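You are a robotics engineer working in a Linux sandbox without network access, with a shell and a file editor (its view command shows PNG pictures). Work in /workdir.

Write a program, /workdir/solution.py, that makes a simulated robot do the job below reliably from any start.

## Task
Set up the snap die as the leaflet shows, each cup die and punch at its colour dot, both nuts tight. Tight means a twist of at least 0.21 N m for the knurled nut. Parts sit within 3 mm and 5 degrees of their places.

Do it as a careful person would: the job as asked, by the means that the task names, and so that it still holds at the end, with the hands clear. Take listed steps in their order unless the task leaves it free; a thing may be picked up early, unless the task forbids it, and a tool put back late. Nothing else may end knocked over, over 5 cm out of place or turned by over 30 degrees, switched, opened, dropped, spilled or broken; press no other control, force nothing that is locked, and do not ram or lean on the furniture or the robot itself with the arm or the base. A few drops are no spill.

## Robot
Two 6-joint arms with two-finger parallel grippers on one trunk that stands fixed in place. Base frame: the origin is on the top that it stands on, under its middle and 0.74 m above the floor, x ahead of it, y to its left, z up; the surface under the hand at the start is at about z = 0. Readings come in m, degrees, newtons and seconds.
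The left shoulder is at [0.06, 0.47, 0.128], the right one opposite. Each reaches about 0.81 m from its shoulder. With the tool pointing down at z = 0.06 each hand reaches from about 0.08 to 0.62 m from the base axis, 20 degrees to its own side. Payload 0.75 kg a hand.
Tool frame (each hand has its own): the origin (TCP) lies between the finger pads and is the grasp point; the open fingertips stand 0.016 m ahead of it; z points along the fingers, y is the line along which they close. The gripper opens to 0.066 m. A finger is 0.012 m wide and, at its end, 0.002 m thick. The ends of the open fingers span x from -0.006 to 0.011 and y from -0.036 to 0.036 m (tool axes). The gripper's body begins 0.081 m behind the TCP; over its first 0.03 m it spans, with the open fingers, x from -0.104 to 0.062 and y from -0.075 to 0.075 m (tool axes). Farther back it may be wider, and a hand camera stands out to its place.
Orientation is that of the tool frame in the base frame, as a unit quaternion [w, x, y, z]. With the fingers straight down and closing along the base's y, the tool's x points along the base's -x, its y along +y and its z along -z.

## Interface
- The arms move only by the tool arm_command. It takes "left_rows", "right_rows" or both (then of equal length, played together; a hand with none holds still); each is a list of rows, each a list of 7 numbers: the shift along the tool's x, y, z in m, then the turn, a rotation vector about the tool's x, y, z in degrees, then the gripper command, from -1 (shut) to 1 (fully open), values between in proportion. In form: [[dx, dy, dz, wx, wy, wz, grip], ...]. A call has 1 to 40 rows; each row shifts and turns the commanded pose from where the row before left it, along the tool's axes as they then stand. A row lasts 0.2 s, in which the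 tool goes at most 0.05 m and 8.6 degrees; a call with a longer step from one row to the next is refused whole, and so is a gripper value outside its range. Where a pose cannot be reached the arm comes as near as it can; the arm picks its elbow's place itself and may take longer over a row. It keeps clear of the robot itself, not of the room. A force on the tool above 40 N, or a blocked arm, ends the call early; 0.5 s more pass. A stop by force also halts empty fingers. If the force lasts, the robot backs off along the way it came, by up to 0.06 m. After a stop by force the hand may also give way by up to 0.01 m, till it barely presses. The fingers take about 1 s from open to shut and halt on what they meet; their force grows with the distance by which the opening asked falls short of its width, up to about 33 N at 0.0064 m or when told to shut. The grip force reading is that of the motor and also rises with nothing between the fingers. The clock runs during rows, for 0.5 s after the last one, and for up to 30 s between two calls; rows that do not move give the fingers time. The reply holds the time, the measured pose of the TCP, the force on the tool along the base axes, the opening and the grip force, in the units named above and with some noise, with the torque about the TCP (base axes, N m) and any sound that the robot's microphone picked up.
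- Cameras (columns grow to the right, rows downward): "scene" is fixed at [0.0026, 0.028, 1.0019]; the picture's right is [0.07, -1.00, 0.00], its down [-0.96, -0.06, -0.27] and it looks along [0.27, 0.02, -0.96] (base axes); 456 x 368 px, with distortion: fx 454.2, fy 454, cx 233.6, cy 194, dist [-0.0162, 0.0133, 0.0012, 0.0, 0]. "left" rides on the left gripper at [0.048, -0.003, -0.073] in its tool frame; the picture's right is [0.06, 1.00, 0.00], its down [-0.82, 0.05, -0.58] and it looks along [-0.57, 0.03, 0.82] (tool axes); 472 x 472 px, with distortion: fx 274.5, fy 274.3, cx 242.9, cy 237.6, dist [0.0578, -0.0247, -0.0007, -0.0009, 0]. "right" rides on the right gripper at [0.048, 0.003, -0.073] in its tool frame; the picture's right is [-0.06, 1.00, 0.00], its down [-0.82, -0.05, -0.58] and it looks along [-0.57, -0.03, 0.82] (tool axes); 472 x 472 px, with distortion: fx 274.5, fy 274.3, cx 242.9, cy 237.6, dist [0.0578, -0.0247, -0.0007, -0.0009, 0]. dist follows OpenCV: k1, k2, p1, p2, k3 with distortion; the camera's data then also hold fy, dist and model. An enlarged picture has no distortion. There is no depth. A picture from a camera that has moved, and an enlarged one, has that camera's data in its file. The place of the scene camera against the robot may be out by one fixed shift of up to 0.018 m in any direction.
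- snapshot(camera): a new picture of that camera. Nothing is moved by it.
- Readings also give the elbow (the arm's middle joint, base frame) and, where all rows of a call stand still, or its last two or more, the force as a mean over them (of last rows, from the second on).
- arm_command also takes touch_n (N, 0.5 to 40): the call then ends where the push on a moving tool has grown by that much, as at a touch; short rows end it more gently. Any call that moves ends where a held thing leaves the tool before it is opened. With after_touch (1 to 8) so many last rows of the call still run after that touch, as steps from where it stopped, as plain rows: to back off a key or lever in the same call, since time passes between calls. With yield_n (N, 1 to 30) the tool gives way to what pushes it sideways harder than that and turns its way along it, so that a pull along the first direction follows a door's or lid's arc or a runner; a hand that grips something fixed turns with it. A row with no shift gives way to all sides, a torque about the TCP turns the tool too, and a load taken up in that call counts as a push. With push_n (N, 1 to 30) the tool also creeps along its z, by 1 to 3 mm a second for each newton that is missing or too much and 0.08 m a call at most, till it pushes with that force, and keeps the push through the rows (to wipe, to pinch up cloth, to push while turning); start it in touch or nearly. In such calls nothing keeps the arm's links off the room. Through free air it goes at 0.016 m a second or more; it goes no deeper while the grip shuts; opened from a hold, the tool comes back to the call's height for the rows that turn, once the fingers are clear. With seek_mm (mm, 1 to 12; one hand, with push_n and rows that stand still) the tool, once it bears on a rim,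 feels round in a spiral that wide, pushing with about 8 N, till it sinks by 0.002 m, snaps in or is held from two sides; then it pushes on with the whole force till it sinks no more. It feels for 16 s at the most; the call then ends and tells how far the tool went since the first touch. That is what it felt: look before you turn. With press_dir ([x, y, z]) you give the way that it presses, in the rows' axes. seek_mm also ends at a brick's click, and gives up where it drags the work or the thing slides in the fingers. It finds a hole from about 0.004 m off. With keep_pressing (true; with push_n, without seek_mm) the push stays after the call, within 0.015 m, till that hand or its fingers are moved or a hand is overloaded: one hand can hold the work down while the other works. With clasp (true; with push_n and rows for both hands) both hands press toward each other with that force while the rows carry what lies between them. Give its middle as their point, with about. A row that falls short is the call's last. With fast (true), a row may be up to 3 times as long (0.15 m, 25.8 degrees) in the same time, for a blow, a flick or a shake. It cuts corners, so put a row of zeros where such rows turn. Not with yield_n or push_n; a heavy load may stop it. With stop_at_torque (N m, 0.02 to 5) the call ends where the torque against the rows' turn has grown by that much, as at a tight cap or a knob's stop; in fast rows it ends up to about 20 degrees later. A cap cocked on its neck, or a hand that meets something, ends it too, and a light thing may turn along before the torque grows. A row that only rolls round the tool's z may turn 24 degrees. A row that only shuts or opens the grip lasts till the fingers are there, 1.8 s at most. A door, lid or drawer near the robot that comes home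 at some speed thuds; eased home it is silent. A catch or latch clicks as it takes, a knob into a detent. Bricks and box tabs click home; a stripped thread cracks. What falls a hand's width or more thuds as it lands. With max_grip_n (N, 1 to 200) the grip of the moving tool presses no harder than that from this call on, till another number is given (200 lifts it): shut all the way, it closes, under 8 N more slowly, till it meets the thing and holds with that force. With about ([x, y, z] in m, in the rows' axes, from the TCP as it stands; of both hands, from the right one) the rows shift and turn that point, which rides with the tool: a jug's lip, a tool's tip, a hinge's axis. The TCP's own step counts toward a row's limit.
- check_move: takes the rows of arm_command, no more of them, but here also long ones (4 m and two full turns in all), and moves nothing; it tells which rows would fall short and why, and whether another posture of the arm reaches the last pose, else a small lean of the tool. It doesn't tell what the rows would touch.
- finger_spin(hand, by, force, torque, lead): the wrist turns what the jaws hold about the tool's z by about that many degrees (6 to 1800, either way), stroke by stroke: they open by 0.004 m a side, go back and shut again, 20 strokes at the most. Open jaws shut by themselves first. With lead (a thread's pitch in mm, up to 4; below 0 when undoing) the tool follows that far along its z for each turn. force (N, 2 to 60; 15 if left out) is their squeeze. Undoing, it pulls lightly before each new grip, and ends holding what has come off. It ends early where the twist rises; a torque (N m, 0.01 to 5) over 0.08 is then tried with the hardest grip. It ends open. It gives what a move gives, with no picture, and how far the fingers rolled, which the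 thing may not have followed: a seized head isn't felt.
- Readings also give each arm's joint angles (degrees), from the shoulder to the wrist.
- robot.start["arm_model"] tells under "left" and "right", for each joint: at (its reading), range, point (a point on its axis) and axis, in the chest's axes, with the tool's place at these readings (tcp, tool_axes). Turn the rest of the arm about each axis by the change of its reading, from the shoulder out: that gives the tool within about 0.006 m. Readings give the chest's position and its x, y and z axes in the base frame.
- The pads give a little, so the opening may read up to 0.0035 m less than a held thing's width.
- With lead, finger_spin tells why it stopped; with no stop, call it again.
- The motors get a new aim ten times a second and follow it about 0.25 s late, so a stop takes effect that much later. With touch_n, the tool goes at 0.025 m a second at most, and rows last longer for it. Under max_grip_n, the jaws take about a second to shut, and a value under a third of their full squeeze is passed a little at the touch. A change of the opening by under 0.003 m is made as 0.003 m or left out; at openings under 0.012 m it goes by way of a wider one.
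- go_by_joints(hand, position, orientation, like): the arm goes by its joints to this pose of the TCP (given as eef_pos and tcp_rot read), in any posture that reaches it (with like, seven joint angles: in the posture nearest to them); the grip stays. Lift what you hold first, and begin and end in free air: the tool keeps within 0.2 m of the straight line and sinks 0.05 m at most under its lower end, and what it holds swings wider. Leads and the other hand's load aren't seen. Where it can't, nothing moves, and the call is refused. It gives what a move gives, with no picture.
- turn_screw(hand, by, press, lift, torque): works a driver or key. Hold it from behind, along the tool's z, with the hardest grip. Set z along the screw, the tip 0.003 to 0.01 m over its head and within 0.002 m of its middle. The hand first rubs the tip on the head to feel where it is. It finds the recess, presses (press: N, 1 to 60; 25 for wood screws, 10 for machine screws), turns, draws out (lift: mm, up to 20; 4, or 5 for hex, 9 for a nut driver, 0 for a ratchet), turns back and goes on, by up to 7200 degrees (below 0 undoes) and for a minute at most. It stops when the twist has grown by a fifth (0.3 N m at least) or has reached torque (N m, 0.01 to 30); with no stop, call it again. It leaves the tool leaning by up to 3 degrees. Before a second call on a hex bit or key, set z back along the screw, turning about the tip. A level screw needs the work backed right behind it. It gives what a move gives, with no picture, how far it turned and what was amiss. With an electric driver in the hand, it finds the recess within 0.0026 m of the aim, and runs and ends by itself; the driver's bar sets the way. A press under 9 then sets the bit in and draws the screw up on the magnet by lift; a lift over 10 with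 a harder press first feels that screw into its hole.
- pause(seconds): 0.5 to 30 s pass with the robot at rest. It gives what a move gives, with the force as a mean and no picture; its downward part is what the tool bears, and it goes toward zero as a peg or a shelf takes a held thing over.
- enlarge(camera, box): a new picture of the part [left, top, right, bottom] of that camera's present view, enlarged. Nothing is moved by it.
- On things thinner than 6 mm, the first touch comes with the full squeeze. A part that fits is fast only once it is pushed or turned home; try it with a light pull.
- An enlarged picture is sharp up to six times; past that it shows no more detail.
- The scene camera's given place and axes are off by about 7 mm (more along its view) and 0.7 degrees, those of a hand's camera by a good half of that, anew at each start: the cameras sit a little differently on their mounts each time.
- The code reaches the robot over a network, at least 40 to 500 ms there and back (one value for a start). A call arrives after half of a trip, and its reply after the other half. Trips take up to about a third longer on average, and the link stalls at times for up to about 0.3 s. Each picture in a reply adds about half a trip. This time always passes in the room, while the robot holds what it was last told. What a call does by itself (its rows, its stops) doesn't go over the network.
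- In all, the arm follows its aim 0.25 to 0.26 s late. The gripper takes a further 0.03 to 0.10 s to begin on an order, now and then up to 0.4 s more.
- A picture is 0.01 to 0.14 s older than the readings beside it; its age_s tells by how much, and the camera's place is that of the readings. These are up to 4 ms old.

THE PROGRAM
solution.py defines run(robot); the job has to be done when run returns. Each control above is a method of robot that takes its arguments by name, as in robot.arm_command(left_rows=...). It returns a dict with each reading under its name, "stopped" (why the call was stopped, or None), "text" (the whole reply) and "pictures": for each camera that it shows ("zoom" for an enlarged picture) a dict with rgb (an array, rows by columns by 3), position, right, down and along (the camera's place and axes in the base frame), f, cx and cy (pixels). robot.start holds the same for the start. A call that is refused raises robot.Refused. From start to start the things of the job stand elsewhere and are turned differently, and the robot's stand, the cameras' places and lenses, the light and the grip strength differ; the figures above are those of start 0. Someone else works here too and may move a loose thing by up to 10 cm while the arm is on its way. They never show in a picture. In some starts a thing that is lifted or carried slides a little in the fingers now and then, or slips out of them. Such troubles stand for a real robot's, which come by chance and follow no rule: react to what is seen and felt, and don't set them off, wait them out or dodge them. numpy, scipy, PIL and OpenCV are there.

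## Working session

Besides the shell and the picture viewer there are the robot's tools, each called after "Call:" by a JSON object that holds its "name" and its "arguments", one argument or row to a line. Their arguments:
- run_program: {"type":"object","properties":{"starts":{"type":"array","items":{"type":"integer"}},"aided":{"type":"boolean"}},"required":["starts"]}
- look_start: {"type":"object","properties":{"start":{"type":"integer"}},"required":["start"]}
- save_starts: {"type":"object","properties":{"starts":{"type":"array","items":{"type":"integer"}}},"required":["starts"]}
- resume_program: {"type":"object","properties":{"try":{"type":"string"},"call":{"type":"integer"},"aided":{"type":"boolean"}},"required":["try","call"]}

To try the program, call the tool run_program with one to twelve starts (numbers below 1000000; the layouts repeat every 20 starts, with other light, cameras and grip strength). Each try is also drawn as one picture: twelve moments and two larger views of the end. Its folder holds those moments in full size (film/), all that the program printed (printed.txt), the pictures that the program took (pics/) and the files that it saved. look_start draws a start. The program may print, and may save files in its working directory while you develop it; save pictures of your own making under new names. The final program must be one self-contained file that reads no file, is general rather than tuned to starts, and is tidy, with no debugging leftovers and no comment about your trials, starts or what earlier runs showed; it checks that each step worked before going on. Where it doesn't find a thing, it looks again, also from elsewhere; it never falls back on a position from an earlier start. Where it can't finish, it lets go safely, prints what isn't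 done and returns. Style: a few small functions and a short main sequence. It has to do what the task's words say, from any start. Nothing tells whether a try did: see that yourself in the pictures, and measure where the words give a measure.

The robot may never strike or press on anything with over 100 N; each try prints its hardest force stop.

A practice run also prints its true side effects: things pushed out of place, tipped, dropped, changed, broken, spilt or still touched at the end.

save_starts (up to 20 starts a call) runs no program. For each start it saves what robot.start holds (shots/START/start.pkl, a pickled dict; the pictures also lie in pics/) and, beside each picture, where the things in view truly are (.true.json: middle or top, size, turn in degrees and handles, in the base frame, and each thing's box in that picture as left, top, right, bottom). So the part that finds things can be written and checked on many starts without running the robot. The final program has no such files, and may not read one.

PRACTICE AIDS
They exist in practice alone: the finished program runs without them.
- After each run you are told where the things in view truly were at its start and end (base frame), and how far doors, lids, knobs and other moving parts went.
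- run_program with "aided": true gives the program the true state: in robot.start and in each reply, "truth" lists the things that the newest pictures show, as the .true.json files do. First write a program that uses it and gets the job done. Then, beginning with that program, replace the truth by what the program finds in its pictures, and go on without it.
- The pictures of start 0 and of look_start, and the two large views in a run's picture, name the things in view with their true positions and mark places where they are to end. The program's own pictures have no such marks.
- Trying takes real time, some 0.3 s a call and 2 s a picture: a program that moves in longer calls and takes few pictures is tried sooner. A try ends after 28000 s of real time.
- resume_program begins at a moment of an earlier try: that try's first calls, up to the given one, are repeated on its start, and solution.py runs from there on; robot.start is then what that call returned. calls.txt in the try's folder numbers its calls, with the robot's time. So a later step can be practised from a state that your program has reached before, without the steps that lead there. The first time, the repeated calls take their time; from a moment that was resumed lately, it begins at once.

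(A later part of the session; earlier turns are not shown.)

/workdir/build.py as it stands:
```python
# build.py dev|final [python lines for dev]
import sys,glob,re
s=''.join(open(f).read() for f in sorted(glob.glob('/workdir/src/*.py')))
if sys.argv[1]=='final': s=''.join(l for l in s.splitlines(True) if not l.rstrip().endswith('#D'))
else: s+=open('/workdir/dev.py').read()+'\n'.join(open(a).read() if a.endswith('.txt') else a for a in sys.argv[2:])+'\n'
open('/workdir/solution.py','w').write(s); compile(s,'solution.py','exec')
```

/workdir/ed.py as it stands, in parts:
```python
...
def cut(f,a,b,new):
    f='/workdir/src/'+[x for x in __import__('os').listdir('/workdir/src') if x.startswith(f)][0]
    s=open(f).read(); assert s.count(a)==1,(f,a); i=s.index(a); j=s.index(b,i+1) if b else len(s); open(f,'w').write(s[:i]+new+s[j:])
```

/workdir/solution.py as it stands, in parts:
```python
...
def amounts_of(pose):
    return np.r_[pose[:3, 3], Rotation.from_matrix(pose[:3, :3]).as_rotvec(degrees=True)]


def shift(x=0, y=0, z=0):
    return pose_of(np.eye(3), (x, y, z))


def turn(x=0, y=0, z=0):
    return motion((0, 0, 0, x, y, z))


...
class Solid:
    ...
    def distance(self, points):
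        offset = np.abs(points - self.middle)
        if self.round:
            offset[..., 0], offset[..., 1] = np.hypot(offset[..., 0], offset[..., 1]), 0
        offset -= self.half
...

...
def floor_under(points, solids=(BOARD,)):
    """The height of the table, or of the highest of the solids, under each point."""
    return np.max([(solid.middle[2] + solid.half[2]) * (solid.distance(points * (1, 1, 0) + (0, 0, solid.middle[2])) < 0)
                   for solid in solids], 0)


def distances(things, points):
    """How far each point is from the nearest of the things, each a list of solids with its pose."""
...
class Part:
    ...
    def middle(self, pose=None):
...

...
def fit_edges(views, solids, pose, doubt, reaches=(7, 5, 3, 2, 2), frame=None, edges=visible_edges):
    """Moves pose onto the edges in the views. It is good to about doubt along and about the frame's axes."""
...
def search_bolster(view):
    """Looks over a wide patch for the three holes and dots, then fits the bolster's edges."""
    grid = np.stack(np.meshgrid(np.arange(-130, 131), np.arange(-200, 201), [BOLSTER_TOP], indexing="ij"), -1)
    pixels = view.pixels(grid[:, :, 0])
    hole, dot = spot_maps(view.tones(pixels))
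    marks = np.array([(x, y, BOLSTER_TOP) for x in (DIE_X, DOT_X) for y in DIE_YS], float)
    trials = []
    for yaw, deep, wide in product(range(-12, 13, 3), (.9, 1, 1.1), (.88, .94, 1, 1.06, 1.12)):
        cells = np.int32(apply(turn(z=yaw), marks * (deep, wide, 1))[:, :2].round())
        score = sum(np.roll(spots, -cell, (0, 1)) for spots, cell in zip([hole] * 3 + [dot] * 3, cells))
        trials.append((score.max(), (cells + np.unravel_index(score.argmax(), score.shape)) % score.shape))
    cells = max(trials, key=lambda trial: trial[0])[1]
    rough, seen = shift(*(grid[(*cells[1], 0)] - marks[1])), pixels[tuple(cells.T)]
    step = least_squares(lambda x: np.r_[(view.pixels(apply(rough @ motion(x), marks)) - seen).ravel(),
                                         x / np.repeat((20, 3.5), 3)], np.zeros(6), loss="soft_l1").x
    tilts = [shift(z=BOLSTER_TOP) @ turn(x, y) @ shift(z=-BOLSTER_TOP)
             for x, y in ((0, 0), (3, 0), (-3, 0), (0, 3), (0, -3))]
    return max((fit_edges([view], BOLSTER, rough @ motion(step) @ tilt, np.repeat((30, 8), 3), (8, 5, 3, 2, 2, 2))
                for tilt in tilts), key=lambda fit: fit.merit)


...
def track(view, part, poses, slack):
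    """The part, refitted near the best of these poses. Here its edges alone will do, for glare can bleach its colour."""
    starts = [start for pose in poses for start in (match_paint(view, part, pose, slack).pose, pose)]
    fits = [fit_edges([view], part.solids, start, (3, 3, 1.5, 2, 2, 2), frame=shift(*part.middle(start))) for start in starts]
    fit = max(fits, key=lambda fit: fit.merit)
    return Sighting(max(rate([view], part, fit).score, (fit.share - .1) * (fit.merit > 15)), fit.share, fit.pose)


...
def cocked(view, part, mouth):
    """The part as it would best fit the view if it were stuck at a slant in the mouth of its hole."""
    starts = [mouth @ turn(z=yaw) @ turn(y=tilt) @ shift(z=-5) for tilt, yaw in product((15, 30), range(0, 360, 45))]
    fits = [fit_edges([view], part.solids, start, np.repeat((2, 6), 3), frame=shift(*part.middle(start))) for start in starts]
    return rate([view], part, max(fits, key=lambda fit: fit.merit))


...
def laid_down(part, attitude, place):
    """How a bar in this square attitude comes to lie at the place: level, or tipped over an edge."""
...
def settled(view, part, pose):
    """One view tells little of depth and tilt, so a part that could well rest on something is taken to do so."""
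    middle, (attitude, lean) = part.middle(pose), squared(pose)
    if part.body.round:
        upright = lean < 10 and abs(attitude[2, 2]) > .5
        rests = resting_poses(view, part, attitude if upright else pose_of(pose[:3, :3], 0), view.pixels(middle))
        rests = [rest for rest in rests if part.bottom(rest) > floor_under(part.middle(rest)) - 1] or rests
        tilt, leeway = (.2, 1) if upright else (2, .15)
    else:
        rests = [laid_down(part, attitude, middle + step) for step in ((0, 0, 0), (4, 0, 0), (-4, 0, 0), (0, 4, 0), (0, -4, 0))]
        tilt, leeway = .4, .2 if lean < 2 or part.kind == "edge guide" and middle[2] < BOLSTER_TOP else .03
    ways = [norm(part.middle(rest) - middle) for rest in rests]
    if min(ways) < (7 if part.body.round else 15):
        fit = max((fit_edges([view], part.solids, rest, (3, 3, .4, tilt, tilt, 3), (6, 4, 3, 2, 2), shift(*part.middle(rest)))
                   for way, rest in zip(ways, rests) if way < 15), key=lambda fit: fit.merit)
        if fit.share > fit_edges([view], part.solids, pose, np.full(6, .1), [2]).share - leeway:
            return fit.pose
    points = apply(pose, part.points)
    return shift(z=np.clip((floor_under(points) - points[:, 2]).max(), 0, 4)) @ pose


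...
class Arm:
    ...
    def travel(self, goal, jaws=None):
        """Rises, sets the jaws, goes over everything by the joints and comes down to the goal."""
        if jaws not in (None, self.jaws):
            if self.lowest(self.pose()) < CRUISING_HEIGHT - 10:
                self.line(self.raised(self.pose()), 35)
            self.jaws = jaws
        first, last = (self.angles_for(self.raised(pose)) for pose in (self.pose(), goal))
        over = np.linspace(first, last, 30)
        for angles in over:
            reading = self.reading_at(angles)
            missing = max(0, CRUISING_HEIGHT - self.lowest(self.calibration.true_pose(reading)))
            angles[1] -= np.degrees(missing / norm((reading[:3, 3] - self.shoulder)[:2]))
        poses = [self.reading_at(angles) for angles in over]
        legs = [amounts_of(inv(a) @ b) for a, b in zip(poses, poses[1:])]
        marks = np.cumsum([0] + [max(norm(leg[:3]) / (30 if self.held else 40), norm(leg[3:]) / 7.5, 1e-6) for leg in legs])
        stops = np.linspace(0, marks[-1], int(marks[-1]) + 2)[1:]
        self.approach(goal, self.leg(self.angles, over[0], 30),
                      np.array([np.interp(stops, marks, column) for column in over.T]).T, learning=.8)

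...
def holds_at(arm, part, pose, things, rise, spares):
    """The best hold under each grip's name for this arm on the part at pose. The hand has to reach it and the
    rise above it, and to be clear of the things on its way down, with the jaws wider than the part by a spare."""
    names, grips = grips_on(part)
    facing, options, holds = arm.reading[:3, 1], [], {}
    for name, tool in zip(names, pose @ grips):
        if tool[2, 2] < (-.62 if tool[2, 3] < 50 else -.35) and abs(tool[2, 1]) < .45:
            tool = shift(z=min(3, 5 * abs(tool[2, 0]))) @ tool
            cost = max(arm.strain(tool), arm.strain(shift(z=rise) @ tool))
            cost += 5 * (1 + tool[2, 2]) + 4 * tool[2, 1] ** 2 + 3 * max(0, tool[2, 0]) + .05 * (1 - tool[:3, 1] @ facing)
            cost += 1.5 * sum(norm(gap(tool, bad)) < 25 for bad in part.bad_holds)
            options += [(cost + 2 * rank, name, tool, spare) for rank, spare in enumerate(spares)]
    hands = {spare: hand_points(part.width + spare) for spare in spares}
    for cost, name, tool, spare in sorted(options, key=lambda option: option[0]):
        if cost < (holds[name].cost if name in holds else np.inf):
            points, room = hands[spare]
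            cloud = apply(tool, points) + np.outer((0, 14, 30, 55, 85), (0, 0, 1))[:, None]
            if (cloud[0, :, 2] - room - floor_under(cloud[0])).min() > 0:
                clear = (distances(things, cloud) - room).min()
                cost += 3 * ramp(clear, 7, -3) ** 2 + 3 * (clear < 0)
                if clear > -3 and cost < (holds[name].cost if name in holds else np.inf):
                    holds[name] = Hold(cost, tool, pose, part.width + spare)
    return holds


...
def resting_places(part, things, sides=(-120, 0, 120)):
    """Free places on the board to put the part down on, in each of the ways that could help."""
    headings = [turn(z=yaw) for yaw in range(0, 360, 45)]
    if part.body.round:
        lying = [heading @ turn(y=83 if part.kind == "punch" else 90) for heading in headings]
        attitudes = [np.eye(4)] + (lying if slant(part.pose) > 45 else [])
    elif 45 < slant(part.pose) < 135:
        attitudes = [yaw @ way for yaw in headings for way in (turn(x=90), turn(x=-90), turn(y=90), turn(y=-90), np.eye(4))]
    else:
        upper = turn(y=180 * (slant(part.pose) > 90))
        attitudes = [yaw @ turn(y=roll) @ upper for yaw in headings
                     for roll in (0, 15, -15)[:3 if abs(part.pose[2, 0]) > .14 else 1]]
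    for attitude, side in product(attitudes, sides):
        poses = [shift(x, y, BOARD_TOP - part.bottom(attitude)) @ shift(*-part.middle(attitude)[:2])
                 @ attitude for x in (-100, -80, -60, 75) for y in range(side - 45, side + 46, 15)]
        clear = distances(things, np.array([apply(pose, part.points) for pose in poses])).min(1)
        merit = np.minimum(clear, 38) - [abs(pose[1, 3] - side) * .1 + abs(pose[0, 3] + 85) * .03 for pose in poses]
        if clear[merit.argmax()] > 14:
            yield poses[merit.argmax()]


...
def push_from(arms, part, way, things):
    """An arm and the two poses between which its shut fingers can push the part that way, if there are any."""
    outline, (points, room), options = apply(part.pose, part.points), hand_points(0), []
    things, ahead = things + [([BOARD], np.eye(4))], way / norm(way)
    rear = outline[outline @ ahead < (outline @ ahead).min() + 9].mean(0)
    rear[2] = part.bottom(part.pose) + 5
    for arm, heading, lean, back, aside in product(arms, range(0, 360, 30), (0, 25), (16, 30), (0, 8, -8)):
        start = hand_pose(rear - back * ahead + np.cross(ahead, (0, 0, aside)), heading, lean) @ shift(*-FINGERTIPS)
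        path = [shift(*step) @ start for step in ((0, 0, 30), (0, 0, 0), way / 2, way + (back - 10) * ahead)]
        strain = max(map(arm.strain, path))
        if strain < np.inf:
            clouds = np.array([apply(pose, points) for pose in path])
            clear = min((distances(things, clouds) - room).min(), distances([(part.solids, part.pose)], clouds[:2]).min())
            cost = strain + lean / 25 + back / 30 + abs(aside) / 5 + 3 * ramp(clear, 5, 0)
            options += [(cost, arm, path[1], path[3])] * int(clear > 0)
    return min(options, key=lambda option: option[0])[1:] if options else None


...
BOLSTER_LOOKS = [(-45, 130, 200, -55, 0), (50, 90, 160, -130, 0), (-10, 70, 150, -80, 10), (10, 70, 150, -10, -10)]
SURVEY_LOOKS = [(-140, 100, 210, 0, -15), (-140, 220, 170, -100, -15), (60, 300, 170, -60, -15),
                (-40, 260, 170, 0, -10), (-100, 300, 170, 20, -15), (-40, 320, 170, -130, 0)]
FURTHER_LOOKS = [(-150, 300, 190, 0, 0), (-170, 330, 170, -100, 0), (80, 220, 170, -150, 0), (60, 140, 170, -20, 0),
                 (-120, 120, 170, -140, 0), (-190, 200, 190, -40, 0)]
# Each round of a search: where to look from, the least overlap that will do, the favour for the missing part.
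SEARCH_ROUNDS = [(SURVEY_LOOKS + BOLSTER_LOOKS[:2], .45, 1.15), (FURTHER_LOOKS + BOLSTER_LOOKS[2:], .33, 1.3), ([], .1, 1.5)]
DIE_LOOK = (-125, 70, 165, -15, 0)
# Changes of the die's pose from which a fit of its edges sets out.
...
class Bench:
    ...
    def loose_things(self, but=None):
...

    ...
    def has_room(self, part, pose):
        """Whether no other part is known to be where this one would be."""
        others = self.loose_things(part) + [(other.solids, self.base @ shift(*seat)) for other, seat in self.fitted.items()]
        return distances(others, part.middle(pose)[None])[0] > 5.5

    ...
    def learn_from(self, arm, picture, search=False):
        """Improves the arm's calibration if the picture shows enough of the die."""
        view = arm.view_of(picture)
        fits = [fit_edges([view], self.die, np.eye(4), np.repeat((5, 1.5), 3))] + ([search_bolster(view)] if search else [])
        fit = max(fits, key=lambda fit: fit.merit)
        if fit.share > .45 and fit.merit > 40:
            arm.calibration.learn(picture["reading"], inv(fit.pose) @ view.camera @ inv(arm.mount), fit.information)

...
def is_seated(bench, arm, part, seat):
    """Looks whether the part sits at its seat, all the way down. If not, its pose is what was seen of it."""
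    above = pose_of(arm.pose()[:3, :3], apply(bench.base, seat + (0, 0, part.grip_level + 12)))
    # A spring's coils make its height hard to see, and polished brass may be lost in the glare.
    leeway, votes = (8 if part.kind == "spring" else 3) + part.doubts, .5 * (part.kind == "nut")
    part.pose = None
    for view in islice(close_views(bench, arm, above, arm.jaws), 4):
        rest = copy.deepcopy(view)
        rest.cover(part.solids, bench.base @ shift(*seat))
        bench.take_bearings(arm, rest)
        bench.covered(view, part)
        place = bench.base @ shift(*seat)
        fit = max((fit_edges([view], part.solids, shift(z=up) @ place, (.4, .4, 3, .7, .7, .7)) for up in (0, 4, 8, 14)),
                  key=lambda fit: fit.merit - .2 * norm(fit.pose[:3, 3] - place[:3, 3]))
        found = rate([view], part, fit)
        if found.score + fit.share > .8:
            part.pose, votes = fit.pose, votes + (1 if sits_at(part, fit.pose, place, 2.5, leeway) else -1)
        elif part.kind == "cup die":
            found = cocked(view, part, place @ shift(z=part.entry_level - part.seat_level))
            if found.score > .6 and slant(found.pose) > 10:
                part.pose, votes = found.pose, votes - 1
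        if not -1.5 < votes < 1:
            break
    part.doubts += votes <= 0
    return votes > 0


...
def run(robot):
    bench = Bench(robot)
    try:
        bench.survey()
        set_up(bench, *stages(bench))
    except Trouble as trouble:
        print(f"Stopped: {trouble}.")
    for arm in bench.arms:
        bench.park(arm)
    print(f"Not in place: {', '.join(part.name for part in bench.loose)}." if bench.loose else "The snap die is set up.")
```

```bash
cd /workdir && cp solution.py /tmp/before.py && ls src && cat ed.py && cat > /tmp/cosm.py <<'E'
import glob
def s(old, new):
    hits = [f for f in glob.glob('/workdir/src/*.py') if old in open(f).read()]
    assert len(hits) == 1, (old, hits)
    t = open(hits[0]).read()
    assert t.count(old) == 1, old
    open(hits[0], 'w').write(t.replace(old, new))

s("""    return np.max([(solid.middle[2] + solid.half[2]) * (solid.distance(points * (1, 1, 0) + (0, 0, solid.middle[2])) < 0)
                   for solid in solids], 0)""",
"""    return np.max([(solid.middle[2] + solid.half[2])
                   * (solid.distance(points * (1, 1, 0) + (0, 0, solid.middle[2])) < 0) for solid in solids], 0)""")
s("""The part, refitted near the best of these poses. Here its edges alone will do, for glare can bleach its colour.""",
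  """The part, refitted near the best of these poses. Its edges alone will do, for glare can bleach its colour.""")
s("""    fits = [fit_edges([view], part.solids, start, (3, 3, 1.5, 2, 2, 2), frame=shift(*part.middle(start))) for start in starts]""",
"""    fits = [fit_edges([view], part.solids, start, (3, 3, 1.5, 2, 2, 2), frame=shift(*part.middle(start)))
            for start in starts]""")
s("""    fits = [fit_edges([view], part.solids, start, np.repeat((2, 6), 3), frame=shift(*part.middle(start))) for start in starts]""",
"""    fits = [fit_edges([view], part.solids, start, np.repeat((2, 6), 3), frame=shift(*part.middle(start)))
            for start in starts]""")
s("""        rests = [laid_down(part, attitude, middle + step) for step in ((0, 0, 0), (4, 0, 0), (-4, 0, 0), (0, 4, 0), (0, -4, 0))]""",
"""        rests = [laid_down(part, attitude, middle + step)
                 for step in ((0, 0, 0), (4, 0, 0), (-4, 0, 0), (0, 4, 0), (0, -4, 0))]""")
s("""        fit = max((fit_edges([view], part.solids, rest, (3, 3, .4, tilt, tilt, 3), (6, 4, 3, 2, 2), shift(*part.middle(rest)))
""", """        fit = max((fit_edges([view], part.solids, rest, (3, 3, .4, tilt, tilt, 3), (6, 4, 3, 2, 2),
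                             shift(*part.middle(rest)))
""")
s("""        marks = np.cumsum([0] + [max(norm(leg[:3]) / (30 if self.held else 40), norm(leg[3:]) / 7.5, 1e-6) for leg in legs])""",
"""        marks = np.cumsum([0] + [max(norm(leg[:3]) / (30 if self.held else 40), norm(leg[3:]) / 7.5, 1e-6)
                                 for leg in legs])""")
s("""            cost += 5 * (1 + tool[2, 2]) + 4 * tool[2, 1] ** 2 + 3 * max(0, tool[2, 0]) + .05 * (1 - tool[:3, 1] @ facing)""",
"""            cost += (5 * (1 + tool[2, 2]) + 4 * tool[2, 1] ** 2 + 3 * max(0, tool[2, 0])
                     + .05 * (1 - tool[:3, 1] @ facing))""")
s("""        attitudes = [yaw @ way for yaw in headings for way in (turn(x=90), turn(x=-90), turn(y=90), turn(y=-90), np.eye(4))]""",
"""        attitudes = [yaw @ way for yaw in headings
                     for way in (turn(x=90), turn(x=-90), turn(y=90), turn(y=-90), np.eye(4))]""")
s("""            clear = min((distances(things, clouds) - room).min(), distances([(part.solids, part.pose)], clouds[:2]).min())""",
"""            clear = min((distances(things, clouds) - room).min(),
                        distances([(part.solids, part.pose)], clouds[:2]).min())""")
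s("""SEARCH_ROUNDS = [(SURVEY_LOOKS + BOLSTER_LOOKS[:2], .45, 1.15), (FURTHER_LOOKS + BOLSTER_LOOKS[2:], .33, 1.3), ([], .1, 1.5)]""",
"""SEARCH_ROUNDS = [(SURVEY_LOOKS + BOLSTER_LOOKS[:2], .45, 1.15), (FURTHER_LOOKS + BOLSTER_LOOKS[2:], .33, 1.3),
                 ([], .1, 1.5)]""")
s("""        others = self.loose_things(part) + [(other.solids, self.base @ shift(*seat)) for other, seat in self.fitted.items()]""",
"""        others = self.loose_things(part) + [(other.solids, self.base @ shift(*seat))
                                            for other, seat in self.fitted.items()]""")
s("""        fits = [fit_edges([view], self.die, np.eye(4), np.repeat((5, 1.5), 3))] + ([search_bolster(view)] if search else [])""",
"""        fits = ([fit_edges([view], self.die, np.eye(4), np.repeat((5, 1.5), 3))]
                + ([search_bolster(view)] if search else []))""")
s("""        fit = max((fit_edges([view], part.solids, shift(z=up) @ place, (.4, .4, 3, .7, .7, .7)) for up in (0, 4, 8, 14)),
""", """        fit = max((fit_edges([view], part.solids, shift(z=up) @ place, (.4, .4, 3, .7, .7, .7))
                   for up in (0, 4, 8, 14)),
""")
s("""    print(f"Not in place: {', '.join(part.name for part in bench.loose)}." if bench.loose else "The snap die is set up.")""",
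"""    print(f"Not in place: {', '.join(part.name for part in bench.loose)}." if bench.loose
          else "The snap die is set up.")""")
s("    trials = []\n", "    guesses = []\n")
s("        trials.append(", "        guesses.append(")
s("max(trials, key=lambda trial: trial[0])", "max(guesses, key=lambda guess: guess[0])")
E
python /tmp/cosm.py && grep -n -A8 "def fit_die" src/*.py
```

```text
a_shapes.py
b_view.py
c_model.py
d_find.py
e_arm.py
f_plan.py
g_bench.py
h_job.py
def sub(f,a,b):
    f='/workdir/src/'+[x for x in __import__('os').listdir('/workdir/src') if x.startswith(f)][0]
    s=open(f).read(); assert s.count(a)==1,(f,s.count(a),a); open(f,'w').write(s.replace(a,b))
def cut(f,a,b,new):
    f='/workdir/src/'+[x for x in __import__('os').listdir('/workdir/src') if x.startswith(f)][0]
    s=open(f).read(); assert s.count(a)==1,(f,a); i=s.index(a); j=s.index(b,i+1) if b else len(s); open(f,'w').write(s[:i]+new+s[j:])
src/g_bench.py:121:    def fit_die(self, view, starts):
src/g_bench.py-122-        level = shift(z=-self.base[2, 3]) @ self.base
src/g_bench.py-123-        fit = max((fit_edges([view], self.die, level @ start, (2, 2, 1, .05, .05, 1)) for start in starts),
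src/g_bench.py-124-                  key=lambda fit: fit.merit - 2 * norm(amounts_of(inv(self.base) @ fit.pose)))
src/g_bench.py-125-        note("die", fit.share, fit.merit, amounts_of(fit.pose), len(starts)); shot(view, self.die, fit.pose, "die")  #D
src/g_bench.py-126-        return fit
src/g_bench.py-127-
src/g_bench.py-128-    def take_bearings(self, arm, view):
src/g_bench.py-129-        """Refits the die's pose, for it is loose and each posture shows it a little elsewhere.
```

```bash
cd /workdir && PYTHONPATH=. python - <<'E'
from ed import *
cut('g', "        fit = max((fit_edges([view], self.die, level @ start", "\n    def take_bearings",
"""        return max((fit_edges([view], self.die, level @ start, (2, 2, 1, .05, .05, 1)) for start in starts),
                   key=lambda fit: fit.merit - 2 * norm(amounts_of(inv(self.base) @ fit.pose)))
""")
E
python build.py final && python -m py_compile solution.py && python - <<'E'
import ast, difflib
a = ast.unparse(ast.parse(open('/tmp/before.py').read())).splitlines()
b = ast.unparse(ast.parse(open('/workdir/solution.py').read())).splitlines()
print("\n".join(l[:200] for l in difflib.unified_diff(a, b, lineterm='', n=0)))
E
awk '{ if (length($0) > 120) print NR": "length($0) }' solution.py; python -m pyflakes solution.py 2>&1 | head; cp -r src src_047; cp solution.py final_047.py; md5sum solution.py
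```

```text
--- 
+++ 
@@ -360 +360 @@
-    trials = []
+    guesses = []
@@ -364,2 +364,2 @@
-        trials.append((score.max(), (cells + np.unravel_index(score.argmax(), score.shape)) % score.shape))
-    cells = max(trials, key=lambda trial: trial[0])[1]
+        guesses.append((score.max(), (cells + np.unravel_index(score.argmax(), score.shape)) % score.shape))
+    cells = max(guesses, key=lambda guess: guess[0])[1]
@@ -564 +564 @@
-    """The part, refitted near the best of these poses. Here its edges alone will do, for glare can bleach its colour."""
+    """The part, refitted near the best of these poses. Its edges alone will do, for glare can bleach its colour."""
@@ -1060,2 +1060 @@
-        fit = max((fit_edges([view], self.die, level @ start, (2, 2, 1, 0.05, 0.05, 1)) for start in starts), key=lambda fit: fit.merit - 2 * norm(amounts_of(inv(self.base) @ fit.pose)))
-        return fit
+        return max((fit_edges([view], self.die, level @ start, (2, 2, 1, 0.05, 0.05, 1)) for start in starts), key=lambda fit: fit.merit - 2 * norm(amounts_of(inv(self.base) @ fit.pose)))
python3.13: No module named pyflakes
b4465644f7f7ddf398b765965c216f9c  solution.py
```

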